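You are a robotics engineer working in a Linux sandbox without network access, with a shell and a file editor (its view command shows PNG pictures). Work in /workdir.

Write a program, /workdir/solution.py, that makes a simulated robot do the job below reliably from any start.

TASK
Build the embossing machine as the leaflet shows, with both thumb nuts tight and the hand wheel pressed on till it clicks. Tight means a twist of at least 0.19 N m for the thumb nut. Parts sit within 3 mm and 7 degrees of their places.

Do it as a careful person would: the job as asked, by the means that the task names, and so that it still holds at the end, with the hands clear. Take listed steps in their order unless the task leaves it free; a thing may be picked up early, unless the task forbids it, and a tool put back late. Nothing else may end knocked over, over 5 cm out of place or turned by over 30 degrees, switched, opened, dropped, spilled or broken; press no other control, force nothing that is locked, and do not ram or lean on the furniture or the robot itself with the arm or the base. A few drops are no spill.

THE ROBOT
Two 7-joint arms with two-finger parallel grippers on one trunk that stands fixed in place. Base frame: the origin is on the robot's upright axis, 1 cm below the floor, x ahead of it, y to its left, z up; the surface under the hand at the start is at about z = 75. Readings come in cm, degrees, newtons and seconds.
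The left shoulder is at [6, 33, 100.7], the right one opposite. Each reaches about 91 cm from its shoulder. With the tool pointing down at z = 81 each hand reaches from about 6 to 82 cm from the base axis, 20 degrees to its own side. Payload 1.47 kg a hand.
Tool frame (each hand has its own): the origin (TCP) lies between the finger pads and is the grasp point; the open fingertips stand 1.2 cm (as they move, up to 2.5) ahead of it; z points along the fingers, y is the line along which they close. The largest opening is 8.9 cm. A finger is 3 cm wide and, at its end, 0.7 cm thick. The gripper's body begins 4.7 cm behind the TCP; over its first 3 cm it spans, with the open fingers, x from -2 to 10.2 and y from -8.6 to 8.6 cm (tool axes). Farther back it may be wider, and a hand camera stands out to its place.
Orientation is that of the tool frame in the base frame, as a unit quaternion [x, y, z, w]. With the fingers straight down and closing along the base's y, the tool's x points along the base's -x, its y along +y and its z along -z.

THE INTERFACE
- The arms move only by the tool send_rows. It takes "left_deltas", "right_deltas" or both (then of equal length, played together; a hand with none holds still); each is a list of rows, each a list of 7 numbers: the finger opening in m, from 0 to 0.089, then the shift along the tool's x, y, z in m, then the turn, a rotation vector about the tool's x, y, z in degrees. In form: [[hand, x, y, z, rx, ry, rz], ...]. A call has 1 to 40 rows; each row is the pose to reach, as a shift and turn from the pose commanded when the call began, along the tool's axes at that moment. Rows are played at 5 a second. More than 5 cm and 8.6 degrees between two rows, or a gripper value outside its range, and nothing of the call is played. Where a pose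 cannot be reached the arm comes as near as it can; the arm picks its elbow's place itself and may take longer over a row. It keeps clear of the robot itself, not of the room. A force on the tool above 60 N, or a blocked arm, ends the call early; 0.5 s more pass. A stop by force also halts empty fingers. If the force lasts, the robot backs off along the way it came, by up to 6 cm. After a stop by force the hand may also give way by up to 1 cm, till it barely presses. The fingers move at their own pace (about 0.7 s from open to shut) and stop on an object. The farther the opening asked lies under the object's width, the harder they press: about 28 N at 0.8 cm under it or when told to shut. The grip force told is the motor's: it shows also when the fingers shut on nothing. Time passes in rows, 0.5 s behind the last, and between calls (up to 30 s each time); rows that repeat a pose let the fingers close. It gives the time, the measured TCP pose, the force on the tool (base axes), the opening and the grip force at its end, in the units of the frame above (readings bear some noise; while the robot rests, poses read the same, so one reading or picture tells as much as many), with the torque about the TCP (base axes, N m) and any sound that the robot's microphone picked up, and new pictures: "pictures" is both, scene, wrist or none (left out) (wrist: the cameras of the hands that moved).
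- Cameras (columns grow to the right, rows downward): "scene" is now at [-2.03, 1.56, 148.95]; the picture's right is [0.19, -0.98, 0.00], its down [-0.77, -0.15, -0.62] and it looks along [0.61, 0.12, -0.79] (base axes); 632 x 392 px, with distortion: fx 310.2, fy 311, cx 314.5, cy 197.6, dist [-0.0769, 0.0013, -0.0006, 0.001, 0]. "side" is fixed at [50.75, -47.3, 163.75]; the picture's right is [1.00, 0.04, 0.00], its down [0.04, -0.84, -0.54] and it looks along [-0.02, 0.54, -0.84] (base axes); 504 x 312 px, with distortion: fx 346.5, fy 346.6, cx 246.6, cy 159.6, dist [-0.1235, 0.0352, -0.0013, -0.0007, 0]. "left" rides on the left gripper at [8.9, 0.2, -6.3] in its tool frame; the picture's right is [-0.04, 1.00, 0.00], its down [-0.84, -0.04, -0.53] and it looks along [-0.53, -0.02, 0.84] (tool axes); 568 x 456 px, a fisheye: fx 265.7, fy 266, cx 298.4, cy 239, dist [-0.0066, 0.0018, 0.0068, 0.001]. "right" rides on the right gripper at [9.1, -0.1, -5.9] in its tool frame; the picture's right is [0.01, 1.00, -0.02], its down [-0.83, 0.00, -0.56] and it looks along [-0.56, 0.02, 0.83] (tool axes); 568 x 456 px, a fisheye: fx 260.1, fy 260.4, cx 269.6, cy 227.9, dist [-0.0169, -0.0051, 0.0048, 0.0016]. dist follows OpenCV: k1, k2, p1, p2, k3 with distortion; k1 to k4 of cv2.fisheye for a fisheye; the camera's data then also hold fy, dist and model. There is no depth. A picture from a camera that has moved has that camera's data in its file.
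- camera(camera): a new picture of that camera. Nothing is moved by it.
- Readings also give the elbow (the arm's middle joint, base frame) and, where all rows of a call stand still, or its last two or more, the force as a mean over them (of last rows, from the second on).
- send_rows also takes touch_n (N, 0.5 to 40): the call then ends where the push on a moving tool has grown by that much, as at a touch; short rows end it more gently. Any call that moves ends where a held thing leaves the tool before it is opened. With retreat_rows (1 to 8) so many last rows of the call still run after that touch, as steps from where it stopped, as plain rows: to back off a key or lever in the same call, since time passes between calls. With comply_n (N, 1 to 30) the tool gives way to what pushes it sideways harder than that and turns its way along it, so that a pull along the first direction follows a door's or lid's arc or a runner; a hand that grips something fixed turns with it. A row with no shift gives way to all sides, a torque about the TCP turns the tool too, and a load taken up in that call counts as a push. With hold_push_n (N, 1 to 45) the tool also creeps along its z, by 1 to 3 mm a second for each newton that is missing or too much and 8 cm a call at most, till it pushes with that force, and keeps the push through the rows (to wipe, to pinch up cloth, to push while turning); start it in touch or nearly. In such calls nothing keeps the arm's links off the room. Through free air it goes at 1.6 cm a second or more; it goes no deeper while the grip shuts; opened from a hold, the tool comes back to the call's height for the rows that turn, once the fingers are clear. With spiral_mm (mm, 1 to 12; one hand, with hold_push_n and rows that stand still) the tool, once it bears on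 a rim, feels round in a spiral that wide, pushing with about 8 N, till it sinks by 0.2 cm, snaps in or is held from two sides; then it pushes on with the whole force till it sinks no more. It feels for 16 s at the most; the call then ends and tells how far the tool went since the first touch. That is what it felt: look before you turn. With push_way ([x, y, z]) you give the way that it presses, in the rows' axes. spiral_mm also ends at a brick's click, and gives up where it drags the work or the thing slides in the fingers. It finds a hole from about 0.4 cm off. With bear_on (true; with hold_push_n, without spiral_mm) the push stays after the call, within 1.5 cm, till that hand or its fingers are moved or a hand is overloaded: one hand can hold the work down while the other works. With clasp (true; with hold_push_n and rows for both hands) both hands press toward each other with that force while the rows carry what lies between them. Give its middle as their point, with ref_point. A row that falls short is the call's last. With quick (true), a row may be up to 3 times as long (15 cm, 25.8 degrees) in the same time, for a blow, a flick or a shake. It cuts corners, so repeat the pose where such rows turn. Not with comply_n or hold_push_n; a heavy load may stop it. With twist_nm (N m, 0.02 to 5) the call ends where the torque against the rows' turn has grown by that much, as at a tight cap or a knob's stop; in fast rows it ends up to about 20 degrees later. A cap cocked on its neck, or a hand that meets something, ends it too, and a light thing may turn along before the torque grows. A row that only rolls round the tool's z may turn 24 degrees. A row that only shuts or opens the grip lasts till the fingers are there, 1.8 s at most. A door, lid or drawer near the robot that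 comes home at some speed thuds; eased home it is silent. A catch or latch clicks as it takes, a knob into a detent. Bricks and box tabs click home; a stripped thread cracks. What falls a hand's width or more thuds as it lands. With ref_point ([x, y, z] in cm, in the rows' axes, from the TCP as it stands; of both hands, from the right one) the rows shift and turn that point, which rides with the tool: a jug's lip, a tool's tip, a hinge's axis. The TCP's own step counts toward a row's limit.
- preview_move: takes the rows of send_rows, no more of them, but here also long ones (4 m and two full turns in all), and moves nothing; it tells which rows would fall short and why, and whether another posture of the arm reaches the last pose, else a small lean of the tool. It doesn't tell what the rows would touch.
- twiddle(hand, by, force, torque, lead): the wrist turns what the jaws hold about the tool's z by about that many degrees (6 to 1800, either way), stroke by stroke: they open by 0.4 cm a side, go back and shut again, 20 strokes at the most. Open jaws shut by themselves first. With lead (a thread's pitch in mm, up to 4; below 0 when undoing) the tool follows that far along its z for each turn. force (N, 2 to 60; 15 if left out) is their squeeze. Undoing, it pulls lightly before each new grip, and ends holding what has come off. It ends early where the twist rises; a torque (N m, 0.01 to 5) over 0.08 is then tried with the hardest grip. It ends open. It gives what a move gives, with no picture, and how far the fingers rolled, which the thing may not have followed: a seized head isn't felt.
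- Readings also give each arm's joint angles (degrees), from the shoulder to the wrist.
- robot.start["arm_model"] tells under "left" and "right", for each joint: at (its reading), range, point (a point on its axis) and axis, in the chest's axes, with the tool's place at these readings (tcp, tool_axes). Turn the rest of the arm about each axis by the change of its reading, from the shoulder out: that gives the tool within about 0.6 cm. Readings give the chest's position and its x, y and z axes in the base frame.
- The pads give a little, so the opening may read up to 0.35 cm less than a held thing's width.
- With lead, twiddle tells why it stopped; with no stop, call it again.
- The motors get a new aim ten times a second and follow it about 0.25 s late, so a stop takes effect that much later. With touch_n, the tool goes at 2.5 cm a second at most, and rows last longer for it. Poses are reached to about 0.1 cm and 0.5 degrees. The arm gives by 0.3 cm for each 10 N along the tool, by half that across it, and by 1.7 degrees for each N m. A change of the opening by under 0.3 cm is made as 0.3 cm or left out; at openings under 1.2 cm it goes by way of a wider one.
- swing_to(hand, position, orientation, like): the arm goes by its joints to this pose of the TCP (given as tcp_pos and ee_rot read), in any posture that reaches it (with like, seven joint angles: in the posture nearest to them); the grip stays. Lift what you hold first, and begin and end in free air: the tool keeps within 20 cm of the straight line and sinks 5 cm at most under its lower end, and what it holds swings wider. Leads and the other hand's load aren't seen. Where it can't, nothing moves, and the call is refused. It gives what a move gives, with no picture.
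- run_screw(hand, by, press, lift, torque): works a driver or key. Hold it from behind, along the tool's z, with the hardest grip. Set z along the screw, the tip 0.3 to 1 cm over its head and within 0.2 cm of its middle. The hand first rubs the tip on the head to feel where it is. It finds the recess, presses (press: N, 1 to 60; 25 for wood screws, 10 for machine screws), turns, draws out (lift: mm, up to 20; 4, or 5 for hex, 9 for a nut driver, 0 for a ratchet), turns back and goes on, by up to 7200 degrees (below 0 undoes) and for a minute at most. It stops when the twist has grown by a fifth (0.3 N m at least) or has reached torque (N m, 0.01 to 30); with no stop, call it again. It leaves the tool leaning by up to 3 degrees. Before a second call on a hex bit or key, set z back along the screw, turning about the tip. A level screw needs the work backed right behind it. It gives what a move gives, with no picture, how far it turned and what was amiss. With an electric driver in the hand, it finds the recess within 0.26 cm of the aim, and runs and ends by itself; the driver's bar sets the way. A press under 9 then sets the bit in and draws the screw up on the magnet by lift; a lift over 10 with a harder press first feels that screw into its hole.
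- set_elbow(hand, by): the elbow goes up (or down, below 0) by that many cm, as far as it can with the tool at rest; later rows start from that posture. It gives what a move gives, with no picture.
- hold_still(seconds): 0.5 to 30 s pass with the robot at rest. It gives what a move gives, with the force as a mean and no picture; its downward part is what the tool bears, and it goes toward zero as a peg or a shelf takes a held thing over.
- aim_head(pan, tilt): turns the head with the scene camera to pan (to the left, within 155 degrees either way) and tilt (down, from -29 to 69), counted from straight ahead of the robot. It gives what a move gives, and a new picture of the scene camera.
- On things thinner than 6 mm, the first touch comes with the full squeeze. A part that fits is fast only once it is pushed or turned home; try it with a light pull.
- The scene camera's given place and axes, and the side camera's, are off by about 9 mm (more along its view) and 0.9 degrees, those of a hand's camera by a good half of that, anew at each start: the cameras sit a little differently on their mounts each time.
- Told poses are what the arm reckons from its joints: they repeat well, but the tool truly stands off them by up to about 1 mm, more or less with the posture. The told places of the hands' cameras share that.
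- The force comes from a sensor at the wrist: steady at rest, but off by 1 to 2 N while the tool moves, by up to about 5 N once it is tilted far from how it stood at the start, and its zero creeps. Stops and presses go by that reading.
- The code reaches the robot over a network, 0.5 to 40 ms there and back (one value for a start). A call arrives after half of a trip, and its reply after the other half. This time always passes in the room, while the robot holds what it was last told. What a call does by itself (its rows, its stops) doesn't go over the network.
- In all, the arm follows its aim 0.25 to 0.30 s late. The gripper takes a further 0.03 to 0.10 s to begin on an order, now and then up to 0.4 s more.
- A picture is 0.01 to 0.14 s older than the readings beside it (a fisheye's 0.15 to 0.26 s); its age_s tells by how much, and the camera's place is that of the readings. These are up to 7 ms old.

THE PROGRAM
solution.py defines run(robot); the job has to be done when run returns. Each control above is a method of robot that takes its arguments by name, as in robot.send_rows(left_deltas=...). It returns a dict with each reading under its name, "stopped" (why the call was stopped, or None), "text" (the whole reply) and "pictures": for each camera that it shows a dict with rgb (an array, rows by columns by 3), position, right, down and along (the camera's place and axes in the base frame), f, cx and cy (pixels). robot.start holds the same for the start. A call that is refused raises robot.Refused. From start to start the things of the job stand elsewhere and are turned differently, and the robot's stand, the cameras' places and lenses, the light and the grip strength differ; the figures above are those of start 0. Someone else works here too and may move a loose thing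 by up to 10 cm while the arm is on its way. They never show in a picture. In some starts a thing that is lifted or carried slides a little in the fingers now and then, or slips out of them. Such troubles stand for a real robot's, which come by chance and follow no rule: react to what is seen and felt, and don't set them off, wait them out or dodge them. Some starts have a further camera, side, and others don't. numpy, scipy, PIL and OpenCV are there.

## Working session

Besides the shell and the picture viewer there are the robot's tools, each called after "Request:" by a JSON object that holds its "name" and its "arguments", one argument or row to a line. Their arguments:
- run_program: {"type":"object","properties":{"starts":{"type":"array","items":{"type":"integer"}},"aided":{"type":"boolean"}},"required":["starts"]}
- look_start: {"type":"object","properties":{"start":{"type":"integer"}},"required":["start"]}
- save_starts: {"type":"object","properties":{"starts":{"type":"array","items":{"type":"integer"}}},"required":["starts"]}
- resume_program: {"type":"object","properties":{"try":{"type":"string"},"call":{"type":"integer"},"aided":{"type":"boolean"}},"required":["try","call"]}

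Start 0 reads:
time: 0.0
left_tcp_pos: [46.66, 25.93, 102.39]
left_ee_rot: [-0.001, 1.0, -0.001, 0.001]
left_contact_force: [0.0, 0.0, 0.0]
left_ft_torque: [0.0, 0.0, 0.0]
left_grip_width: 8.89
left_grip_force: 0.0
left_joint angles: [92.6, -40.5, -63.4, 118.6, -35.7, 83.6, -139.5]
left_elbow: [11.5, 50.0, 124.5]
right_tcp_pos: [42.55, -18.13, 105.86]
right_ee_rot: [-0.001, 1.0, 0.001, 0.0]
right_contact_force: [0.0, 0.0, 0.0]
right_ft_torque: [0.0, 0.0, 0.0]
right_grip_width: 8.89
right_grip_force: 0.0
right_joint angles: [65.8, -21.3, -36.4, 118.5, -12.6, 79.2, -146.4]
right_elbow: [6.1, -40.39, 129.49]
chest position: [-0.02, 0.01, 100.73]
chest axes: [[1.0, 0.0003, 0.0], [-0.0003, 1.0, 0.0], [0.0, 0.0, 1.0]]
head pan, tilt: [10.8, 51.9]
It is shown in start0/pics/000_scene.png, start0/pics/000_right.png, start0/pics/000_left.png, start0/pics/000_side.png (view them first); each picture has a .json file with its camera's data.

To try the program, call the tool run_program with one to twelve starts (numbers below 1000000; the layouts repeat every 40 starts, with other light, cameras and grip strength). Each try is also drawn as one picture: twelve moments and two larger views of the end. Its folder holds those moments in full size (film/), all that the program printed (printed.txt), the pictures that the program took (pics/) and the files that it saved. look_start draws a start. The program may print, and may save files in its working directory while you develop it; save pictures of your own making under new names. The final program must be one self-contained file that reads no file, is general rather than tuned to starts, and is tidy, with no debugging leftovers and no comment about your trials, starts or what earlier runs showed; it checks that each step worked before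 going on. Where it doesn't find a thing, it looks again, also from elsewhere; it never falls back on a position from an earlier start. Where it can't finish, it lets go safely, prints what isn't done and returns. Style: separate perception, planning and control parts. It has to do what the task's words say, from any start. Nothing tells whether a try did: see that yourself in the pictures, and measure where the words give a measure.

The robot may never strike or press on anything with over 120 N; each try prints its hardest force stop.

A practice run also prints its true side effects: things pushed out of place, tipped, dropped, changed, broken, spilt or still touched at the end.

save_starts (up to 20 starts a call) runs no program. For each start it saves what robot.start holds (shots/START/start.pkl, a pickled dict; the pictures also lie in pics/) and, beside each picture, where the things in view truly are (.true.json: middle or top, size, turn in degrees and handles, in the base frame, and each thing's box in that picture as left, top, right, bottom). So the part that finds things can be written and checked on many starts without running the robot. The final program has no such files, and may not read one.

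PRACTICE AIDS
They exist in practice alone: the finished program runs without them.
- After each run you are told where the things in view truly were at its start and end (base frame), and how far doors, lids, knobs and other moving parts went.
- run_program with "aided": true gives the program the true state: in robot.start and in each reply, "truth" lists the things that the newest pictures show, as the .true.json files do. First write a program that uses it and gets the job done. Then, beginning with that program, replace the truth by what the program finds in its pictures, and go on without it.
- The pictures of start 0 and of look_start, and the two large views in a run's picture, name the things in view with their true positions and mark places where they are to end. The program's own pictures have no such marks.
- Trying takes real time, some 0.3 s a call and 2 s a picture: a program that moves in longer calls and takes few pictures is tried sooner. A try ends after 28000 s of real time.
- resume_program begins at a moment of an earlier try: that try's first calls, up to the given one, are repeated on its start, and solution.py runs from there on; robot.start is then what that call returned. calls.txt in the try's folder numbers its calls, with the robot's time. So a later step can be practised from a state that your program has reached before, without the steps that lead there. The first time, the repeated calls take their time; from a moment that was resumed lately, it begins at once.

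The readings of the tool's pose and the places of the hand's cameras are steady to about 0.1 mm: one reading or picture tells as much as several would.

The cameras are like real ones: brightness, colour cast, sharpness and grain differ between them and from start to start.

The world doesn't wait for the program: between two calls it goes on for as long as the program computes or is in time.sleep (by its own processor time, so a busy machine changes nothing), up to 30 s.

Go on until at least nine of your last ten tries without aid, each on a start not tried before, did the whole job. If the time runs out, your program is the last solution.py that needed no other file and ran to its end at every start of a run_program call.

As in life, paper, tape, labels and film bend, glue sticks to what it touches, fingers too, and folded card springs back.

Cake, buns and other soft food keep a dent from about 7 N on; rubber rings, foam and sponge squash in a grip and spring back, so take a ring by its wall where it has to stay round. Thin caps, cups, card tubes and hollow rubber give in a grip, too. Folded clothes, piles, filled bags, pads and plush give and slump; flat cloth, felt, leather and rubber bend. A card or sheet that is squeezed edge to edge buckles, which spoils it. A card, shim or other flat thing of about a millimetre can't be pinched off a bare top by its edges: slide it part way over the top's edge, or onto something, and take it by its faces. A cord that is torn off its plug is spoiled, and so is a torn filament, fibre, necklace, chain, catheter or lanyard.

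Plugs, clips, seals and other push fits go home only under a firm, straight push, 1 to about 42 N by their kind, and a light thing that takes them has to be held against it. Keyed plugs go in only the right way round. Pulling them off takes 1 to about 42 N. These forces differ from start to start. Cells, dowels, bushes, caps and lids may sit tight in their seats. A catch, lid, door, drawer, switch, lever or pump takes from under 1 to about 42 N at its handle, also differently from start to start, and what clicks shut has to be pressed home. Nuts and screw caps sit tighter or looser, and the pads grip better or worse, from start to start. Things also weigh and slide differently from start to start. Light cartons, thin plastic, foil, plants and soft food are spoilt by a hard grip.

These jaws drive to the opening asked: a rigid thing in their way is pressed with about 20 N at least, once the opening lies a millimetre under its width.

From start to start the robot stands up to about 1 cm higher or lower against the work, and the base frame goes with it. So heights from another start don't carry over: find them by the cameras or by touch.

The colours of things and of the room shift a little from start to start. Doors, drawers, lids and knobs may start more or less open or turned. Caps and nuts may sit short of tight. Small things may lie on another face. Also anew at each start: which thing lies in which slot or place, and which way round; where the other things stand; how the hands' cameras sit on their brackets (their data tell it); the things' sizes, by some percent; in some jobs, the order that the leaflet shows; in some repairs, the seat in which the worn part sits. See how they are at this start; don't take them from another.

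```bash
cd /workdir; ls -laR . | head -50; cat start0/pics/*.json; nproc; free -g; python3 -c "import cv2, scipy, numpy; print(cv2.__version__, scipy.__version__, numpy.__version__)"
```

```text
.:
total 16
drwxr-xr-x  4 agent agent 4096 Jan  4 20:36 .
drwxr-xr-x 22 root  root  4096 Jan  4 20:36 ..
drwxr-xr-x  2 agent agent 4096 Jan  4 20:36 pics
drwxr-xr-x  3 agent agent 4096 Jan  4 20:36 start0

./pics:
total 8
drwxr-xr-x 2 agent agent 4096 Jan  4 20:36 .
drwxr-xr-x 4 agent agent 4096 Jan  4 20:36 ..

./start0:
total 12
drwxr-xr-x 3 agent agent 4096 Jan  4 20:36 .
drwxr-xr-x 4 agent agent 4096 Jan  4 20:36 ..
drwxr-xr-x 2 agent agent 4096 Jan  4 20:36 pics

./start0/pics:
total 1376
drwxr-xr-x 2 agent agent   4096 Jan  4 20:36 .
drwxr-xr-x 3 agent agent   4096 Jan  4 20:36 ..
-rw-r--r-- 1 agent agent    270 Jan  1  1970 000_left.json
-rw-r--r-- 1 agent agent 350267 Jan  1  1970 000_left.png
-rw-r--r-- 1 agent agent    272 Jan  1  1970 000_right.json
-rw-r--r-- 1 agent agent 408995 Jan  1  1970 000_right.png
-rw-r--r-- 1 agent agent    273 Jan  1  1970 000_scene.json
-rw-r--r-- 1 agent agent 358529 Jan  1  1970 000_scene.png
-rw-r--r-- 1 agent agent    274 Jan  1  1970 000_side.json
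-rw-r--r-- 1 agent agent 261037 Jan  1  1970 000_side.png
{"position": [37.68, 26.31, 108.5], "right": [0.0398, 0.9993, 0.0011], "down": [0.8429, -0.0342, 0.537], "along": [0.5367, -0.0205, -0.8435], "f": 265.7, "cx": 298.4, "cy": 239.0, "fy": 266.0, "dist": [-0.0066, 0.0018, 0.0068, 0.001], "model": "fisheye", "age_s": 0.229}{"position": [33.39, -18.29, 111.69], "right": [-0.0146, 0.9998, 0.0185], "down": [0.8284, 0.0017, 0.5601], "along": [0.56, 0.0235, -0.8282], "f": 260.1, "cx": 269.6, "cy": 227.9, "fy": 260.4, "dist": [-0.0169, -0.0051, 0.0048, 0.0016], "model": "fisheye", "age_s": 0.218}{"position": [-2.03, 1.56, 148.95], "right": [0.1878, -0.9822, 0.0], "down": [-0.7727, -0.1477, -0.6174], "along": [0.6064, 0.1159, -0.7867], "f": 310.2, "cx": 314.5, "cy": 197.6, "fy": 311.0, "dist": [-0.0769, 0.0013, -0.0006, 0.001, 0], "model": "radial", "age_s": 0.018}{"position": [50.75, -47.3, 163.75], "right": [0.9991, 0.0431, 0.0], "down": [0.0364, -0.8423, -0.5378], "along": [-0.0232, 0.5373, -0.843], "f": 346.5, "cx": 246.6, "cy": 159.6, "fy": 346.6, "dist": [-0.1235, 0.0352, -0.0013, -0.0007, 0], "model": "radial", "age_s": 0.062}2
               total        used        free      shared  buff/cache   available
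Mem:               3           0           3           0           0           3
Swap:              0           0           0
4.12.0 1.16.1 2.3.5
```

View /workdir/start0/pics/000_scene.png

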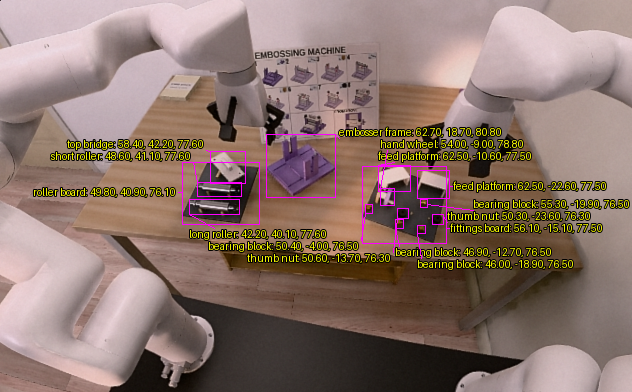

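View /workdir/start0/pics/000_right.png

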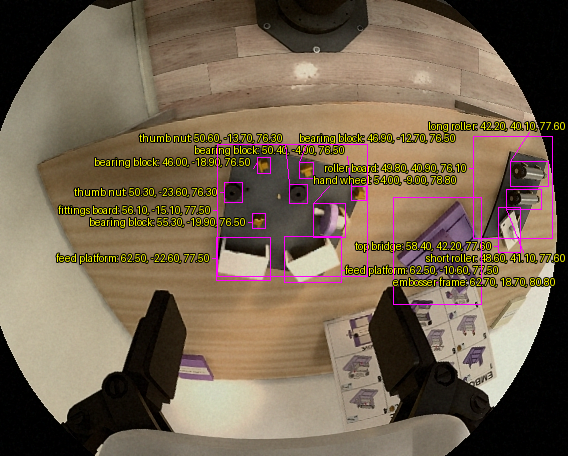

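View /workdir/start0/pics/000_left.png

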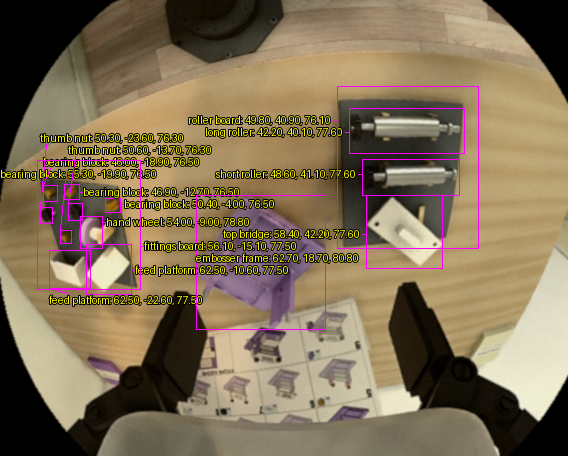

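View /workdir/start0/pics/000_side.png

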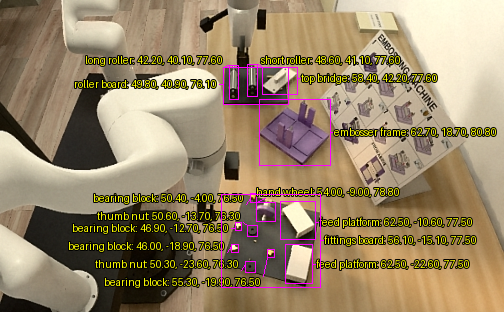

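Request:
{"name": "save_starts", "arguments": {
  "starts": [0,1,2,3,4,5,6,7,8,9,10,11,12,13,14,15,16,17,18,19]
}}

```text
shots/0: start.pkl, pics/000_scene.true.json, pics/000_right.true.json, pics/000_left.true.json, pics/000_side.true.json
shots/1: start.pkl, pics/000_scene.true.json, pics/000_right.true.json, pics/000_left.true.json, pics/000_side.true.json
shots/2: start.pkl, pics/000_scene.true.json, pics/000_right.true.json, pics/000_left.true.json, pics/000_side.true.json
shots/3: start.pkl, pics/000_scene.true.json, pics/000_right.true.json, pics/000_left.true.json, pics/000_side.true.json
shots/4: start.pkl, pics/000_scene.true.json, pics/000_right.true.json, pics/000_left.true.json, pics/000_side.true.json
shots/5: start.pkl, pics/000_scene.true.json, pics/000_right.true.json, pics/000_left.true.json, pics/000_side.true.json
shots/6: start.pkl, pics/000_scene.true.json, pics/000_right.true.json, pics/000_left.true.json, pics/000_side.true.json
shots/7: start.pkl, pics/000_scene.true.json, pics/000_right.true.json, pics/000_left.true.json, pics/000_side.true.json
shots/8: start.pkl, pics/000_scene.true.json, pics/000_right.true.json, pics/000_left.true.json, pics/000_side.true.json
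shots/9: start.pkl, pics/000_scene.true.json, pics/000_right.true.json, pics/000_left.true.json, pics/000_side.true.json
shots/10: start.pkl, pics/000_scene.true.json, pics/000_right.true.json, pics/000_left.true.json, pics/000_side.true.json
shots/11: start.pkl, pics/000_scene.true.json, pics/000_right.true.json, pics/000_left.true.json, pics/000_side.true.json
shots/12: start.pkl, pics/000_scene.true.json, pics/000_right.true.json, pics/000_left.true.json, pics/000_side.true.json
shots/13: start.pkl, pics/000_scene.true.json, pics/000_right.true.json, pics/000_left.true.json, pics/000_side.true.json
shots/14: start.pkl, pics/000_scene.true.json, pics/000_right.true.json, pics/000_left.true.json, pics/000_side.true.json
shots/15: start.pkl, pics/000_scene.true.json, pics/000_right.true.json, pics/000_left.true.json, pics/000_side.true.json
shots/16: start.pkl, pics/000_scene.true.json, pics/000_right.true.json, pics/000_left.true.json, pics/000_side.true.json
shots/17: start.pkl, pics/000_scene.true.json, pics/000_right.true.json, pics/000_left.true.json, pics/000_side.true.json
shots/18: start.pkl, pics/000_scene.true.json, pics/000_right.true.json, pics/000_left.true.json, pics/000_side.true.json
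shots/19: start.pkl, pics/000_scene.true.json, pics/000_right.true.json, pics/000_left.true.json, pics/000_side.true.json
```

Request:
{"name": "look_start", "arguments": {
  "start": 1
}}

```text
time: 0.0
left_tcp_pos: [43.59, 23.69, 101.57]
left_ee_rot: [0.0, 1.0, 0.0, 0.0]
left_contact_force: [0.0, 0.0, 0.0]
left_ft_torque: [0.0, 0.0, 0.0]
left_grip_width: 8.87
left_grip_force: 0.0
left_joint angles: [73.1, -28.8, -49.2, 125.7, -22.2, 75.3, -146.4]
left_elbow: [6.51, 44.81, 128.01]
right_tcp_pos: [35.77, -59.77, 108.2]
right_ee_rot: [0.0, 1.0, 0.001, -0.001]
right_contact_force: [0.0, 0.0, 0.0]
right_ft_torque: [0.0, 0.0, 0.0]
right_grip_width: 8.87
right_grip_force: 0.1
right_joint angles: [-35.4, -15.1, -5.7, 113.6, -1.5, 81.6, 139.3]
right_elbow: [3.61, -31.9, 130.41]
chest position: [0.01, -0.0, 100.69]
chest axes: [[1.0, 0.0004, 0.0], [-0.0004, 1.0, 0.0], [0.0, 0.0, 1.0]]
head pan, tilt: [-2.0, 35.8]
pictures: runs/002_start1/pics/000_scene.png, runs/002_start1/pics/000_right.png, runs/002_start1/pics/000_left.png, runs/002_start1/pics/000_side.png
```

```bash
cd /workdir; cat shots/0/pics/000_scene.true.json; echo; python3 -c "
import pickle
s=pickle.load(open('shots/0/start.pkl','rb'))
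for k,v in s.items():
    if k=='pictures':
        for c,p in v.items(): print(c,{a:(b if a!='rgb' else b.shape) for a,b in p.items()})
    else: print(k,v)
"; ls shots/0/pics
```

```text
{"time_s": 0.0, "things": [{"name": "long roller", "centre": [42.2, 40.1, 77.6], "size": [2.9, 2.9, 14.9], "yaw": 3.0, "tilt": 90, "foot_top_z": [76.0, 79.2], "box": [189, 199, 239, 214]}, {"name": "short roller", "centre": [48.6, 41.1, 77.6], "size": [2.9, 2.9, 13.4], "yaw": 3.0, "tilt": 90, "foot_top_z": [76.0, 79.2], "box": [197, 182, 241, 196]}, {"name": "top bridge", "centre": [58.4, 42.2, 77.6], "size": [13.1, 5.4, 2.5], "yaw": -129.0, "tilt": 0, "foot_top_z": [76.3, 78.8], "box": [210, 151, 245, 183]}, {"name": "bearing block", "centre": [50.4, -4.0, 76.5], "size": [1.3, 1.8, 1.9], "yaw": 172.0, "tilt": 0, "foot_top_z": [75.5, 77.5], "box": [365, 204, 372, 213]}, {"name": "bearing block", "centre": [46.9, -12.7, 76.5], "size": [1.3, 1.8, 1.9], "yaw": 24.0, "tilt": 0, "foot_top_z": [75.5, 77.5], "box": [395, 219, 403, 228]}, {"name": "bearing block", "centre": [55.3, -19.9, 76.5], "size": [1.3, 1.8, 1.9], "yaw": -116.0, "tilt": 0, "foot_top_z": [75.5, 77.5], "box": [420, 199, 427, 207]}, {"name": "bearing block", "centre": [46.0, -18.9, 76.5], "size": [1.3, 1.8, 1.9], "yaw": 107.0, "tilt": 0, "foot_top_z": [75.5, 77.5], "box": [417, 225, 425, 233]}, {"name": "feed platform", "centre": [62.5, -10.6, 77.5], "size": [7.9, 5.0, 4.0], "yaw": 122.0, "tilt": 0, "foot_top_z": [75.5, 79.5], "box": [378, 165, 410, 191]}, {"name": "feed platform", "centre": [62.5, -22.6, 77.5], "size": [7.9, 5.0, 4.0], "yaw": -104.0, "tilt": 0, "foot_top_z": [75.5, 79.5], "box": [417, 170, 449, 198]}, {"name": "thumb nut", "centre": [50.6, -13.7, 76.3], "size": [2.7, 2.7, 1.5], "yaw": -143.0, "tilt": 0, "foot_top_z":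 [75.5, 77.0], "box": [397, 208, 408, 218]}, {"name": "thumb nut", "centre": [50.3, -23.6, 76.3], "size": [2.7, 2.7, 1.5], "yaw": -153.0, "tilt": 0, "foot_top_z": [75.5, 77.0], "box": [432, 214, 443, 224]}, {"name": "hand wheel", "centre": [54.0, -9.0, 78.8], "size": [5.2, 5.2, 4.5], "yaw": 77.0, "tilt": 93, "foot_top_z": [76.1, 81.5], "box": [380, 188, 394, 205]}, {"name": "roller board", "centre": [49.8, 40.9, 76.1], "size": [17.9, 21.9, 2.3], "yaw": -87.0, "tilt": 0, "foot_top_z": [74.9, 77.2], "box": [182, 162, 259, 224]}, {"name": "embosser frame", "centre": [62.7, 18.7, 80.8], "size": [14.3, 17.3, 11.7], "yaw": -130.0, "tilt": 0, "foot_top_z": [74.9, 86.7], "box": [266, 134, 335, 197]}, {"name": "fittings board", "centre": [56.1, -15.1, 77.5], "size": [20.9, 21.9, 5.2], "yaw": -103.0, "tilt": 0, "foot_top_z": [74.9, 80.1], "box": [362, 166, 446, 243]}]}
stopped None
text time: 0.0
left_tcp_pos: [46.66, 25.93, 102.39]
left_ee_rot: [-0.001, 1.0, -0.001, 0.001]
left_contact_force: [0.0, 0.0, 0.0]
left_ft_torque: [0.0, 0.0, 0.0]
left_grip_width: 8.89
left_grip_force: 0.0
left_joint angles: [92.6, -40.5, -63.4, 118.6, -35.7, 83.6, -139.5]
left_elbow: [11.5, 50.0, 124.5]
right_tcp_pos: [42.55, -18.13, 105.86]
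right_ee_rot: [-0.001, 1.0, 0.001, 0.0]
right_contact_force: [0.0, 0.0, 0.0]
right_ft_torque: [0.0, 0.0, 0.0]
right_grip_width: 8.89
right_grip_force: 0.0
right_joint angles: [65.8, -21.3, -36.4, 118.5, -12.6, 79.2, -146.4]
right_elbow: [6.1, -40.39, 129.49]
chest position: [-0.02, 0.01, 100.73]
chest axes: [[1.0, 0.0003, 0.0], [-0.0003, 1.0, 0.0], [0.0, 0.0, 1.0]]
head pan, tilt: [10.8, 51.9]
time 0.0
left_tcp_pos [46.66, 25.93, 102.39]
left_ee_rot [-0.001, 1.0, -0.001, 0.001]
left_contact_force [0.0, 0.0, 0.0]
left_ft_torque [0.0, 0.0, 0.0]
left_grip_width 8.89
left_grip_force 0.0
left_joint angles [92.6, -40.5, -63.4, 118.6, -35.7, 83.6, -139.5]
left_elbow [11.5, 50.0, 124.5]
right_tcp_pos [42.55, -18.13, 105.86]
right_ee_rot [-0.001, 1.0, 0.001, 0.0]
right_contact_force [0.0, 0.0, 0.0]
right_ft_torque [0.0, 0.0, 0.0]
right_grip_width 8.89
right_grip_force 0.0
right_joint angles [65.8, -21.3, -36.4, 118.5, -12.6, 79.2, -146.4]
right_elbow [6.1, -40.39, 129.49]
chest position [-0.02, 0.01, 100.73]
chest axes [[1.0, 0.0003, 0.0], [-0.0003, 1.0, 0.0], [0.0, 0.0, 1.0]]
head pan, tilt [10.8, 51.9]
scene {'position': array([ -2.03,   1.56, 148.95]), 'right': array([ 0.1878, -0.9822,  0.    ]), 'down': array([-0.7727, -0.1477, -0.6174]), 'along': array([ 0.6064,  0.1159, -0.7867]), 'f': 310.2, 'cx': 314.5, 'cy': 197.6, 'fy': 311.0, 'dist': array([-0.0769,  0.0013, -0.0006,  0.001 ,  0.    ]), 'model': 'radial', 'age_s': 0.018, 'rgb': (392, 632, 3)}
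right {'position': array([ 33.39, -18.29, 111.69]), 'right': array([-0.0146,  0.9998,  0.0185]), 'down': array([0.8284, 0.0017, 0.5601]), 'along': array([ 0.56  ,  0.0235, -0.8282]), 'f': 260.1, 'cx': 269.6, 'cy': 227.9, 'fy': 260.4, 'dist': array([-0.0169, -0.0051,  0.0048,  0.0016]), 'model': 'fisheye', 'age_s': 0.218, 'rgb': (456, 568, 3)}
left {'position': array([ 37.68,  26.31, 108.5 ]), 'right': array([0.0398, 0.9993, 0.0011]), 'down': array([ 0.8429, -0.0342,  0.537 ]), 'along': array([ 0.5367, -0.0205, -0.8435]), 'f': 265.7, 'cx': 298.4, 'cy': 239.0, 'fy': 266.0, 'dist': array([-0.0066,  0.0018,  0.0068,  0.001 ]), 'model': 'fisheye', 'age_s': 0.229, 'rgb': (456, 568, 3)}
side {'position': array([ 50.75, -47.3 , 163.75]), 'right': array([0.9991, 0.0431, 0.    ]), 'down': array([ 0.0364, -0.8423, -0.5378]), 'along': array([-0.0232,  0.5373, -0.843 ]), 'f': 346.5, 'cx': 246.6, 'cy': 159.6, 'fy': 346.6, 'dist': array([-0.1235,  0.0352, -0.0013, -0.0007,  0.    ]), 'model': 'radial', 'age_s': 0.062, 'rgb': (312, 504, 3)}
arm_model {'left': {'at': [92.64, -40.48, -63.43, 118.59, -35.72, 83.58, -139.47], 'range': [[-175.0, 175.0], [-116.0, 118.0], [-175.0, 175.0], [-3.0, 181.0], [-175.0, 175.0], [-95.0, 178.0], [-175.0, 175.0]], 'point': [[6.0, 33.0, 0.0], [6.0, 33.0, 0.0], [6.88, 52.0, 22.29], [11.48, 50.0, 23.81], [40.85, 30.91, 26.33], [40.85, 30.91, 26.33], [46.65, 25.96, 16.65]], 'axis': [[0.0, 0.0, -1.0], [0.9989, -0.0461, 0.0], [-0.0299, -0.6485, -0.7607], [0.4782, 0.659, -0.5806], [-0.7564, 0.6449, 0.109], [0.6488, 0.761, -0.0003], [-0.0019, 0.002, 1.0]], 'slides': [False, False, False, False, False, False, False], 'tcp': [46.68, 25.93, 1.67], 'tool_axes': [[-1.0, -0.0014, -0.0019], [-0.0014, 1.0, -0.002], [0.0019, -0.002, -1.0]]}, 'right': {'at': [65.76, -21.3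, -36.43, 118.48, -12.63, 79.17, -146.44], 'range': [[-175.0, 175.0], [-116.0, 118.0], [-175.0, 175.0], [-3.0, 181.0], [-175.0, 175.0], [-95.0, 178.0], [-175.0, 175.0]], 'point': [[6.0, -33.0, 0.0], [6.0, -33.0, 0.0], [1.63, -42.7, 27.3], [6.09, -40.39, 28.83], [36.21, -22.38, 29.84], [36.21, -22.38, 29.84], [42.54, -18.16, 20.14]], 'axis': [[0.0, 0.0, 1.0], [-0.9118, 0.4106, 0.0], [-0.1491, -0.3312, 0.9317], [-0.5065, 0.8348, 0.2157], [0.8176, 0.5445, -0.1874], [-0.5541, 0.8324, 0.001], [-0.0001, 0.0011, -1.0]], 'slides': [False, False, False, False, False, False, False], 'tcp': [42.54, -18.14, 5.16], 'tool_axes': [[-1.0, -0.0015, 0.0001], [-0.0015, 1.0, 0.0011], [-0.0001, 0.0011, -1.0]]}}
000_left.json
000_left.png
000_left.true.json
000_right.json
000_right.png
000_right.true.json
000_scene.json
000_scene.png
000_scene.true.json
000_side.json
000_side.png
000_side.true.json
```

View /workdir/runs/002_start1/pics/000_scene.png

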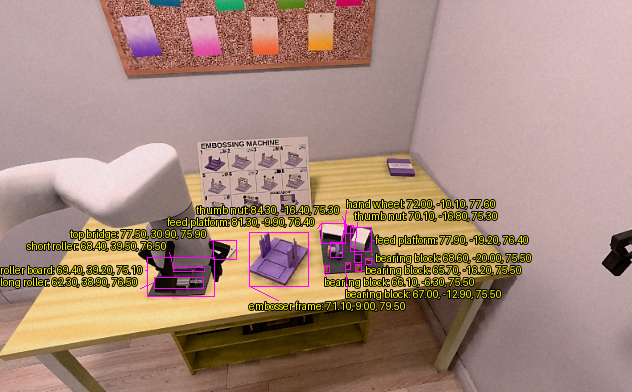

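Request:
{"name": "save_starts", "arguments": {
  "starts": [20,21,22,23,24,25,26,27,28,29,30,31,32,33,34,35,36,37,38,39]
}}

```text
shots/20: start.pkl, pics/000_scene.true.json, pics/000_right.true.json, pics/000_left.true.json, pics/000_side.true.json
shots/21: start.pkl, pics/000_scene.true.json, pics/000_right.true.json, pics/000_left.true.json, pics/000_side.true.json
shots/22: start.pkl, pics/000_scene.true.json, pics/000_right.true.json, pics/000_left.true.json, pics/000_side.true.json
shots/23: start.pkl, pics/000_scene.true.json, pics/000_right.true.json, pics/000_left.true.json, pics/000_side.true.json
shots/24: start.pkl, pics/000_scene.true.json, pics/000_right.true.json, pics/000_left.true.json, pics/000_side.true.json
shots/25: start.pkl, pics/000_scene.true.json, pics/000_right.true.json, pics/000_left.true.json, pics/000_side.true.json
shots/26: start.pkl, pics/000_scene.true.json, pics/000_right.true.json, pics/000_left.true.json, pics/000_side.true.json
shots/27: start.pkl, pics/000_scene.true.json, pics/000_right.true.json, pics/000_left.true.json, pics/000_side.true.json
shots/28: start.pkl, pics/000_scene.true.json, pics/000_right.true.json, pics/000_left.true.json, pics/000_side.true.json
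shots/29: start.pkl, pics/000_scene.true.json, pics/000_right.true.json, pics/000_left.true.json, pics/000_side.true.json
shots/30: start.pkl, pics/000_scene.true.json, pics/000_right.true.json, pics/000_left.true.json, pics/000_side.true.json
shots/31: start.pkl, pics/000_scene.true.json, pics/000_right.true.json, pics/000_left.true.json, pics/000_side.true.json
shots/32: start.pkl, pics/000_scene.true.json, pics/000_right.true.json, pics/000_left.true.json, pics/000_side.true.json
shots/33: start.pkl, pics/000_scene.true.json, pics/000_right.true.json, pics/000_left.true.json, pics/000_side.true.json
shots/34: start.pkl, pics/000_scene.true.json, pics/000_right.true.json, pics/000_left.true.json, pics/000_side.true.json
shots/35: start.pkl, pics/000_scene.true.json, pics/000_right.true.json, pics/000_left.true.json, pics/000_side.true.json
shots/36: start.pkl, pics/000_scene.true.json, pics/000_right.true.json, pics/000_left.true.json, pics/000_side.true.json
shots/37: start.pkl, pics/000_scene.true.json, pics/000_right.true.json, pics/000_left.true.json, pics/000_side.true.json
shots/38: start.pkl, pics/000_scene.true.json, pics/000_right.true.json, pics/000_left.true.json, pics/000_side.true.json
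shots/39: start.pkl, pics/000_scene.true.json, pics/000_right.true.json, pics/000_left.true.json, pics/000_side.true.json
```

```bash
cd /workdir; mkdir -p dev; cat > dev/tab.py <<'E'
import json,pickle,glob
for s in range(40):
    st=pickle.load(open(f'shots/{s}/start.pkl','rb'))
    th={}
    for f in glob.glob(f'shots/{s}/pics/*.true.json'):
        for t in json.load(open(f))['things']:
            th[(t['name'],tuple(t['centre']))]=t
    print(s,'n',len(th),'L',st['left_tcp_pos'],'R',st['right_tcp_pos'],'head',st['head pan, tilt'],'chest',st['chest position'][2], list(st['pictures']))
    for n in ['embosser frame','roller board','fittings board','long roller','short roller','top bridge','hand wheel']:
        for k,t in th.items():
            if k[0]==n: print('    ',n,t['centre'],t['size'],t['yaw'],t['tilt'],t['foot_top_z'])
E
python3 dev/tab.py | awk 'NR<=80'; python3 dev/tab.py | grep -E "^[0-9]|frame"
```

```text
0 n 15 L [46.66, 25.93, 102.39] R [42.55, -18.13, 105.86] head [10.8, 51.9] chest 100.73 ['scene', 'right', 'left', 'side']
     embosser frame [62.7, 18.7, 80.8] [14.3, 17.3, 11.7] -130.0 0 [74.9, 86.7]
     roller board [49.8, 40.9, 76.1] [17.9, 21.9, 2.3] -87.0 0 [74.9, 77.2]
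     fittings board [56.1, -15.1, 77.5] [20.9, 21.9, 5.2] -103.0 0 [74.9, 80.1]
     long roller [42.2, 40.1, 77.6] [2.9, 2.9, 14.9] 3.0 90 [76.0, 79.2]
     short roller [48.6, 41.1, 77.6] [2.9, 2.9, 13.4] 3.0 90 [76.0, 79.2]
     top bridge [58.4, 42.2, 77.6] [13.1, 5.4, 2.5] -129.0 0 [76.3, 78.8]
     hand wheel [54.0, -9.0, 78.8] [5.2, 5.2, 4.5] 77.0 93 [76.1, 81.5]
1 n 14 L [43.59, 23.69, 101.57] R [35.77, -59.77, 108.2] head [-2.0, 35.8] chest 100.69 ['scene', 'right', 'left', 'side']
     embosser frame [71.1, 9.0, 79.5] [13.5, 16.3, 11.0] -118.0 0 [74.0, 85.0]
     roller board [69.4, 39.2, 75.1] [16.8, 20.6, 2.2] -91.0 0 [74.0, 76.1]
     long roller [62.3, 38.9, 76.5] [2.7, 2.7, 14.0] -1.0 90 [75.0, 78.0]
     short roller [68.4, 39.5, 76.5] [2.7, 2.7, 12.6] -1.0 90 [75.0, 78.0]
     top bridge [77.5, 30.9, 75.9] [12.4, 5.1, 2.3] 67.0 7 [74.0, 77.8]
     hand wheel [72.0, -10.1, 77.6] [4.9, 4.9, 4.2] 91.0 93 [75.1, 80.1]
2 n 16 L [51.62, -0.74, 101.32] R [44.34, -46.26, 102.85] head [-29.2, 52.7] chest 100.68 ['scene', 'right', 'left', 'side']
     embosser frame [56.6, -12.8, 80.3] [14.6, 17.6, 11.9] -122.0 0 [74.4, 86.3]
     roller board [61.8, 10.0, 75.5] [18.2, 22.2, 2.3] -105.0 0 [74.4, 76.7]
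     fittings board [51.2, -43.0, 77.0] [21.2, 22.2, 5.3] -94.0 0 [74.4, 79.6]
     long roller [54.4, 11.5, 77.1] [2.9, 2.9, 15.2] 165.0 90 [75.5, 78.7]
     short roller [61.0, 10.5, 77.1] [2.9, 2.9, 13.6] 165.0 90 [75.5, 78.7]
     top bridge [68.3, 1.4, 76.6] [13.3, 5.5, 2.5] 74.0 8 [74.4, 78.8]
     hand wheel [48.1, -37.2, 78.3] [5.3, 5.3, 4.5] 86.0 93 [75.5, 81.0]
3 n 15 L [43.43, 16.0, 106.36] R [52.33, -24.97, 100.09] head [-0.2, 48.2] chest 100.7 ['scene', 'right', 'left', 'side']
     embosser frame [73.3, 7.0, 80.7] [15.6, 18.8, 12.8] -104.0 0 [74.3, 87.1]
     roller board [65.1, 31.5, 75.5] [19.5, 23.8, 2.5] -86.0 0 [74.3, 76.8]
     fittings board [68.3, -22.4, 77.1] [22.7, 23.8, 5.6] -99.0 0 [74.3, 79.9]
     long roller [57.2, 30.5, 77.2] [3.1, 3.1, 16.2] -176.0 90 [75.5, 78.9]
     short roller [64.1, 31.8, 77.2] [3.1, 3.1, 14.6] -176.0 90 [75.5, 78.9]
     top bridge [71.3, 30.7, 77.2] [14.3, 5.8, 2.7] -89.0 0 [75.8, 78.5]
     hand wheel [65.5, -15.9, 78.5] [5.6, 5.6, 4.9] 81.0 93 [75.6, 81.4]
4 n 15 L [38.33, 8.05, 106.9] R [41.71, -20.13, 105.56] head [-2.5, 49.5] chest 100.7 ['scene', 'right', 'left', 'side']
     embosser frame [56.6, 3.5, 80.8] [14.9, 18.0, 12.2] -43.0 0 [74.7, 86.9]
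     roller board [59.4, 30.7, 75.9] [18.6, 22.7, 2.4] -93.0 0 [74.7, 77.1]
     fittings board [57.5, -24.9, 77.4] [21.7, 22.7, 5.4] -80.0 0 [74.7, 80.1]
     long roller [51.7, 30.6, 77.5] [3.0, 3.0, 15.5] 177.0 90 [75.9, 79.1]
     short roller [58.5, 31.0, 77.5] [3.0, 3.0, 14.0] 177.0 90 [75.9, 79.1]
     top bridge [67.0, 31.3, 77.4] [13.6, 5.6, 2.6] -109.0 0 [76.2, 78.7]
     hand wheel [52.9, -20.0, 78.7] [5.4, 5.4, 4.7] 100.0 93 [75.9, 81.5]
5 n 16 L [44.96, 28.83, 101.14] R [44.61, -12.3, 102.43] head [10.3, 51.1] chest 100.7 ['scene', 'right', 'left', 'side']
     embosser frame [54.9, 18.9, 79.8] [13.6, 16.4, 11.1] -24.0 0 [74.2, 85.3]
     roller board [50.0, 43.6, 75.3] [17.0, 20.8, 2.2] -91.0 0 [74.2, 76.4]
     fittings board [64.9, -8.4, 76.7] [19.8, 20.8, 4.9] -93.0 0 [74.2, 79.1]
     long roller [42.8, 43.2, 76.8] [2.7, 2.7, 14.1] -1.0 90 [75.3, 78.3]
     short roller [49.0, 43.9, 76.8] [2.7, 2.7, 12.7] -1.0 90 [75.3, 78.3]
     top bridge [58.5, 37.4, 76.3] [12.5, 5.1, 2.4] -104.0 8 [74.2, 78.4]
     hand wheel [61.8, -3.1, 77.9] [4.9, 4.9, 4.2] 87.0 93 [75.3, 80.4]
6 n 15 L [45.04, 10.63, 104.71] R [49.2, -34.09, 102.3] head [1.5, 50.6] chest 100.7 ['scene', 'right', 'left', 'side']
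     embosser frame [60.8, 5.7, 80.3] [13.9, 16.8, 11.4] -56.0 0 [74.6, 86.0]
     roller board [52.4, 25.9, 75.7] [17.4, 21.2, 2.2] -69.0 0 [74.6, 76.8]
     fittings board [61.8, -18.9, 77.1] [20.3, 21.2, 5.0] -78.0 0 [74.6, 79.6]
     long roller [45.6, 22.8, 77.2] [2.8, 2.8, 14.5] 21.0 90 [75.7, 78.8]
     short roller [51.2, 25.7, 77.2] [2.8, 2.8, 13.0] 21.0 90 [75.7, 78.8]
     top bridge [57.6, 31.0, 77.2] [12.7, 5.2, 2.4] -71.0 0 [76.0, 78.4]
     hand wheel [57.4, -14.4, 78.4] [5.0, 5.0, 4.3] 100.0 93 [75.8, 81.0]
7 n 15 L [46.54, 26.22, 101.09] R [37.62, -10.95, 106.67] head [18.2, 53.0] chest 100.71 ['scene', 'right', 'left', 'side']
     embosser frame [54.4, 13.7, 78.6] [13.7, 16.6, 11.3] -118.0 0 [73.0, 84.3]
     roller board [56.9, 38.0, 74.1] [17.2, 21.0, 2.2] -120.0 0 [73.0, 75.2]
     fittings board [58.0, -16.0, 75.5] [20.0, 21.0, 5.0] -71.0 0 [73.0, 78.0]
     long roller [50.3, 41.3, 75.6] [2.8, 2.8, 14.3] -30.0 90 [74.1, 77.1]
     short roller [56.1, 38.8, 75.6] [2.8, 2.8, 12.9] -30.0 90 [74.1, 77.1]
     top bridge [58.1, 30.0, 75.1] [12.6, 5.1, 2.4] 55.0 8 [73.0, 77.2]
     hand wheel [53.1, -12.1, 76.7] [5.0, 5.0, 4.3] 109.0 93 [74.1, 79.3]
8 n 14 L [44.37, 13.24, 103.96] R [41.57, -20.42, 109.28] head [4.2, 36.2] chest 100.7 ['scene', 'right', 'left', 'side']
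     embosser frame [67.2, 5.2, 80.2] [13.9, 16.8, 11.4] -59.0 0 [74.5, 85.9]
     roller board [66.3, 34.5, 75.6] [17.4, 21.3, 2.2] -79.0 0 [74.5, 76.7]
     long roller [59.2, 32.7, 77.1] [2.8, 2.8, 14.5] 11.0 90 [75.5, 78.6]
     short roller [65.2, 34.5, 77.1] [2.8, 2.8, 13.0] 11.0 90 [75.5, 78.6]
     top bridge [72.2, 33.2, 77.0] [12.8, 5.2, 2.4] -73.0 0 [75.8, 78.2]
     hand wheel [70.0, -14.4, 78.2] [5.0, 5.0, 4.3] 113.0 93 [75.6, 80.8]
9 n 15 L [44.74, 12.06, 102.74] R [42.24, -18.9, 105.22] head [5.6, 51.0] chest 100.7 ['scene', 'right', 'left', 'side']
     embosser frame [64.4, 8.2, 79.8] [15.2, 18.4, 12.5] -58.0 0 [73.6, 86.0]
     roller board [55.3, 36.8, 74.8] [19.0, 23.2, 2.4] -45.0 0 [73.6, 76.0]
     fittings board [64.4, -17.6, 76.3] [22.2, 23.2, 5.5] -98.0 0 [73.6, 79.0]
     long roller [50.2, 30.9, 76.4] [3.1, 3.1, 15.8] -135.0 90 [74.7, 78.1]
     short roller [54.5, 36.3, 76.4] [3.1, 3.1, 14.2] -135.0 90 [74.7, 78.1]
     top bridge [61.9, 40.5, 76.4] [13.9, 5.7, 2.6] -34.0 0 [75.0, 77.7]
     hand wheel [61.6, -11.3, 77.6] [5.5, 5.5, 4.7] 82.0 93 [74.8, 80.5]
10 n 12 L [37.19, 12.24, 107.92] R [34.24, -61.33, 104.52] head [1.2, 47.6] chest 100.72 ['scene', 'right', 'left', 'side']
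     long roller [60.3, 34.3, 77.0] [3.1, 3.1, 16.0] 179.0 90 [75.3, 78.7]
0 n 15 L [46.66, 25.93, 102.39] R [42.55, -18.13, 105.86] head [10.8, 51.9] chest 100.73 ['scene', 'right', 'left', 'side']
     embosser frame [62.7, 18.7, 80.8] [14.3, 17.3, 11.7] -130.0 0 [74.9, 86.7]
1 n 14 L [43.59, 23.69, 101.57] R [35.77, -59.77, 108.2] head [-2.0, 35.8] chest 100.69 ['scene', 'right', 'left', 'side']
     embosser frame [71.1, 9.0, 79.5] [13.5, 16.3, 11.0] -118.0 0 [74.0, 85.0]
2 n 16 L [51.62, -0.74, 101.32] R [44.34, -46.26, 102.85] head [-29.2, 52.7] chest 100.68 ['scene', 'right', 'left', 'side']
     embosser frame [56.6, -12.8, 80.3] [14.6, 17.6, 11.9] -122.0 0 [74.4, 86.3]
3 n 15 L [43.43, 16.0, 106.36] R [52.33, -24.97, 100.09] head [-0.2, 48.2] chest 100.7 ['scene', 'right', 'left', 'side']
     embosser frame [73.3, 7.0, 80.7] [15.6, 18.8, 12.8] -104.0 0 [74.3, 87.1]
4 n 15 L [38.33, 8.05, 106.9] R [41.71, -20.13, 105.56] head [-2.5, 49.5] chest 100.7 ['scene', 'right', 'left', 'side']
     embosser frame [56.6, 3.5, 80.8] [14.9, 18.0, 12.2] -43.0 0 [74.7, 86.9]
5 n 16 L [44.96, 28.83, 101.14] R [44.61, -12.3, 102.43] head [10.3, 51.1] chest 100.7 ['scene', 'right', 'left', 'side']
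     embosser frame [54.9, 18.9, 79.8] [13.6, 16.4, 11.1] -24.0 0 [74.2, 85.3]
6 n 15 L [45.04, 10.63, 104.71] R [49.2, -34.09, 102.3] head [1.5, 50.6] chest 100.7 ['scene', 'right', 'left', 'side']
     embosser frame [60.8, 5.7, 80.3] [13.9, 16.8, 11.4] -56.0 0 [74.6, 86.0]
7 n 15 L [46.54, 26.22, 101.09] R [37.62, -10.95, 106.67] head [18.2, 53.0] chest 100.71 ['scene', 'right', 'left', 'side']
     embosser frame [54.4, 13.7, 78.6] [13.7, 16.6, 11.3] -118.0 0 [73.0, 84.3]
8 n 14 L [44.37, 13.24, 103.96] R [41.57, -20.42, 109.28] head [4.2, 36.2] chest 100.7 ['scene', 'right', 'left', 'side']
     embosser frame [67.2, 5.2, 80.2] [13.9, 16.8, 11.4] -59.0 0 [74.5, 85.9]
9 n 15 L [44.74, 12.06, 102.74] R [42.24, -18.9, 105.22] head [5.6, 51.0] chest 100.7 ['scene', 'right', 'left', 'side']
     embosser frame [64.4, 8.2, 79.8] [15.2, 18.4, 12.5] -58.0 0 [73.6, 86.0]
10 n 12 L [37.19, 12.24, 107.92] R [34.24, -61.33, 104.52] head [1.2, 47.6] chest 100.72 ['scene', 'right', 'left', 'side']
11 n 15 L [45.46, 8.79, 102.36] R [45.66, -28.88, 103.27] head [3.1, 46.5] chest 100.7 ['scene', 'right', 'left', 'side']
     embosser frame [71.5, 3.3, 79.5] [15.2, 18.4, 12.5] -101.0 0 [73.3, 85.7]
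12 n 15 L [42.88, 17.44, 101.93] R [40.88, -21.66, 104.45] head [9.1, 49.8] chest 100.7 ['scene', 'right', 'left', 'side']
     embosser frame [67.4, 10.1, 80.2] [13.6, 16.4, 11.1] -99.0 0 [74.6, 85.7]
13 n 15 L [46.29, 1.0, 103.42] R [47.25, -42.52, 104.62] head [-15.6, 47.6] chest 100.7 ['scene', 'right', 'left', 'side']
     embosser frame [71.8, -16.0, 80.7] [14.7, 17.7, 12.0] -40.0 0 [74.7, 86.7]
14 n 15 L [37.8, 26.71, 108.41] R [44.12, -14.03, 102.49] head [11.0, 46.1] chest 100.7 ['scene', 'right', 'left', 'side']
     embosser frame [65.0, 22.3, 80.1] [13.9, 16.8, 11.4] -52.0 0 [74.4, 85.8]
15 n 15 L [46.34, 0.03, 107.67] R [37.5, -38.07, 107.27] head [-17.4, 45.7] chest 100.69 ['scene', 'right', 'left', 'side']
     embosser frame [69.8, -20.5, 80.4] [13.6, 16.4, 11.1] -52.0 0 [74.8, 85.9]
16 n 15 L [45.42, 8.87, 102.91] R [48.04, -37.15, 99.79] head [-3.2, 39.0] chest 100.7 ['scene', 'right', 'left', 'side']
     embosser frame [64.2, -4.6, 79.5] [14.4, 17.4, 11.8] -116.0 0 [73.7, 85.4]
17 n 13 L [39.02, 3.3, 108.54] R [42.71, -39.34, 110.65] head [-8.4, 46.9] chest 100.7 ['scene', 'right', 'left', 'side']
18 n 14 L [44.49, 12.79, 102.72] R [42.73, -17.82, 106.28] head [3.1, 48.3] chest 100.7 ['scene', 'right', 'left', 'side']
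     embosser frame [72.2, 16.5, 79.1] [14.5, 17.5, 11.9] -93.0 0 [73.1, 85.0]
19 n 15 L [45.2, 10.08, 99.47] R [47.25, -36.17, 106.89] head [-7.1, 50.8] chest 100.7 ['scene', 'right', 'left', 'side']
     embosser frame [61.0, -2.5, 79.7] [15.1, 18.2, 12.4] -51.0 0 [73.5, 85.8]
20 n 15 L [46.15, -3.1, 101.8] R [43.95, -46.69, 100.83] head [-8.9, 52.5] chest 100.71 ['scene', 'right', 'left', 'side']
     embosser frame [58.2, -6.6, 80.6] [15.0, 18.1, 12.3] -73.0 0 [74.4, 86.7]
21 n 14 L [38.32, 8.06, 108.85] R [51.36, -32.12, 103.85] head [1.3, 49.1] chest 100.69 ['scene', 'right', 'left', 'side']
     embosser frame [63.8, 2.1, 79.4] [14.3, 17.3, 11.7] -127.0 0 [73.6, 85.3]
22 n 15 L [44.85, 11.46, 105.54] R [41.83, -20.02, 105.79] head [2.3, 48.2] chest 100.72 ['scene', 'right', 'left', 'side']
     embosser frame [69.3, 9.5, 78.8] [13.4, 16.2, 11.0] -108.0 0 [73.3, 84.3]
23 n 15 L [45.81, 6.54, 102.51] R [53.68, -29.68, 100.03] head [-1.3, 47.4] chest 100.69 ['scene', 'right', 'left', 'side']
     embosser frame [70.3, -0.2, 81.3] [15.6, 18.8, 12.8] -118.0 0 [74.9, 87.7]
24 n 15 L [46.28, -1.22, 105.88] R [38.04, -47.16, 109.39] head [-18.3, 49.2] chest 100.69 ['scene', 'right', 'left', 'side']
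     embosser frame [64.5, -19.2, 79.7] [14.8, 17.9, 12.1] -105.0 0 [73.6, 85.7]
25 n 14 L [45.75, 6.97, 104.1] R [37.91, -31.11, 106.18] head [1.3, 47.6] chest 100.69 ['scene', 'right', 'left', 'side']
     embosser frame [72.0, 1.3, 79.5] [15.5, 18.8, 12.7] -57.0 0 [73.1, 85.8]
26 n 13 L [39.05, 2.66, 109.17] R [41.99, -37.83, 104.35] head [-14.0, 44.5] chest 100.7 ['scene', 'right', 'left', 'side']
27 n 15 L [45.33, 9.34, 99.26] R [37.49, -27.14, 109.63] head [-0.5, 50.0] chest 100.69 ['scene', 'right', 'left', 'side']
     embosser frame [64.6, -1.3, 79.7] [14.3, 17.3, 11.7] -72.0 0 [73.9, 85.6]
28 n 14 L [44.52, 12.6, 100.09] R [41.6, -20.28, 103.21] head [8.7, 48.9] chest 100.71 ['scene', 'right', 'left', 'side']
     embosser frame [69.0, 4.5, 80.2] [14.0, 17.0, 11.5] -65.0 0 [74.5, 86.0]
29 n 15 L [43.03, 16.96, 103.95] R [42.72, -17.76, 100.82] head [6.4, 48.9] chest 100.72 ['scene', 'right', 'left', 'side']
     embosser frame [62.4, 9.5, 79.3] [14.0, 16.9, 11.5] -97.0 0 [73.6, 85.1]
30 n 16 L [50.34, 1.45, 99.56] R [37.74, -37.78, 107.28] head [-2.6, 53.7] chest 100.7 ['scene', 'right', 'left', 'side']
     embosser frame [57.3, -8.6, 80.2] [15.4, 18.6, 12.6] -138.0 0 [73.9, 86.5]
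31 n 15 L [46.1, 3.81, 101.49] R [45.07, -36.12, 103.46] head [-8.5, 49.1] chest 100.72 ['scene', 'right', 'left', 'side']
     embosser frame [63.4, -1.7, 80.6] [13.8, 16.7, 11.3] -73.0 0 [74.9, 86.3]
32 n 15 L [45.58, 8.05, 102.0] R [37.82, -26.73, 107.17] head [4.4, 52.4] chest 100.69 ['scene', 'right', 'left', 'side']
     embosser frame [66.2, 0.0, 80.7] [15.6, 18.8, 12.8] -35.0 0 [74.3, 87.1]
33 n 15 L [38.91, 4.27, 105.41] R [44.48, -36.25, 102.72] head [2.7, 52.4] chest 100.72 ['scene', 'right', 'left', 'side']
     embosser frame [59.4, -0.2, 80.6] [15.0, 18.1, 12.3] -113.0 0 [74.4, 86.7]
34 n 15 L [45.63, 7.75, 104.26] R [48.66, -42.83, 99.41] head [-3.3, 46.5] chest 100.7 ['scene', 'right', 'left', 'side']
     embosser frame [72.4, -3.3, 80.5] [14.0, 16.9, 11.5] -65.0 0 [74.7, 86.2]
35 n 15 L [47.95, 23.47, 99.98] R [44.91, -11.18, 104.27] head [10.3, 48.0] chest 100.69 ['scene', 'right', 'left', 'side']
     embosser frame [62.7, 16.7, 80.1] [15.3, 18.5, 12.5] -70.0 0 [73.8, 86.4]
36 n 15 L [43.37, 16.18, 105.92] R [42.62, -17.87, 105.24] head [8.4, 47.3] chest 100.69 ['scene', 'right', 'left', 'side']
     embosser frame [65.8, 12.9, 81.0] [14.8, 17.9, 12.1] -110.0 0 [74.9, 87.1]
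37 n 15 L [45.16, 10.18, 102.37] R [41.69, -29.3, 101.32] head [-11.0, 40.6] chest 100.69 ['scene', 'right', 'left', 'side']
     embosser frame [62.8, -6.2, 80.1] [14.6, 17.6, 11.9] -87.0 0 [74.1, 86.1]
38 n 14 L [46.24, 1.82, 107.83] R [45.85, -42.05, 107.21] head [-4.9, 47.5] chest 100.7 ['scene', 'right', 'left', 'side']
     embosser frame [75.0, -1.2, 79.8] [14.5, 17.6, 11.9] -82.0 0 [73.9, 85.8]
39 n 14 L [41.97, 19.56, 106.43] R [45.35, -9.09, 105.3] head [18.3, 48.4] chest 100.71 ['scene', 'right', 'left', 'side']
     embosser frame [64.6, 23.4, 80.3] [14.2, 17.2, 11.7] -54.0 0 [74.5, 86.2]
```

```bash
cd /workdir; python3 -c "
from PIL import Image
W=Image.new('RGB',(632*3,392*4))
for i in range(12):
    W.paste(Image.open(f'shots/{i+2}/pics/000_scene.png').resize((632,392)),(632*(i%3),392*(i//3)))
W.save('dev/m.png')
for i in range(12): print([Image.open(f'shots/{i}/pics/000_{c}.png').size for c in ['scene','left','right','side']])
"
```

```text
[(632, 392), (568, 456), (568, 456), (504, 312)]
[(632, 392), (568, 456), (568, 456), (504, 312)]
[(632, 392), (568, 456), (568, 456), (504, 312)]
[(632, 392), (568, 456), (568, 456), (504, 312)]
[(632, 392), (568, 456), (568, 456), (504, 312)]
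[(632, 392), (568, 456), (568, 456), (504, 312)]
[(632, 392), (568, 456), (568, 456), (504, 312)]
[(632, 392), (568, 456), (568, 456), (504, 312)]
[(632, 392), (568, 456), (568, 456), (504, 312)]
[(632, 392), (568, 456), (568, 456), (504, 312)]
[(632, 392), (568, 456), (568, 456), (504, 312)]
[(632, 392), (568, 456), (568, 456), (504, 312)]
```

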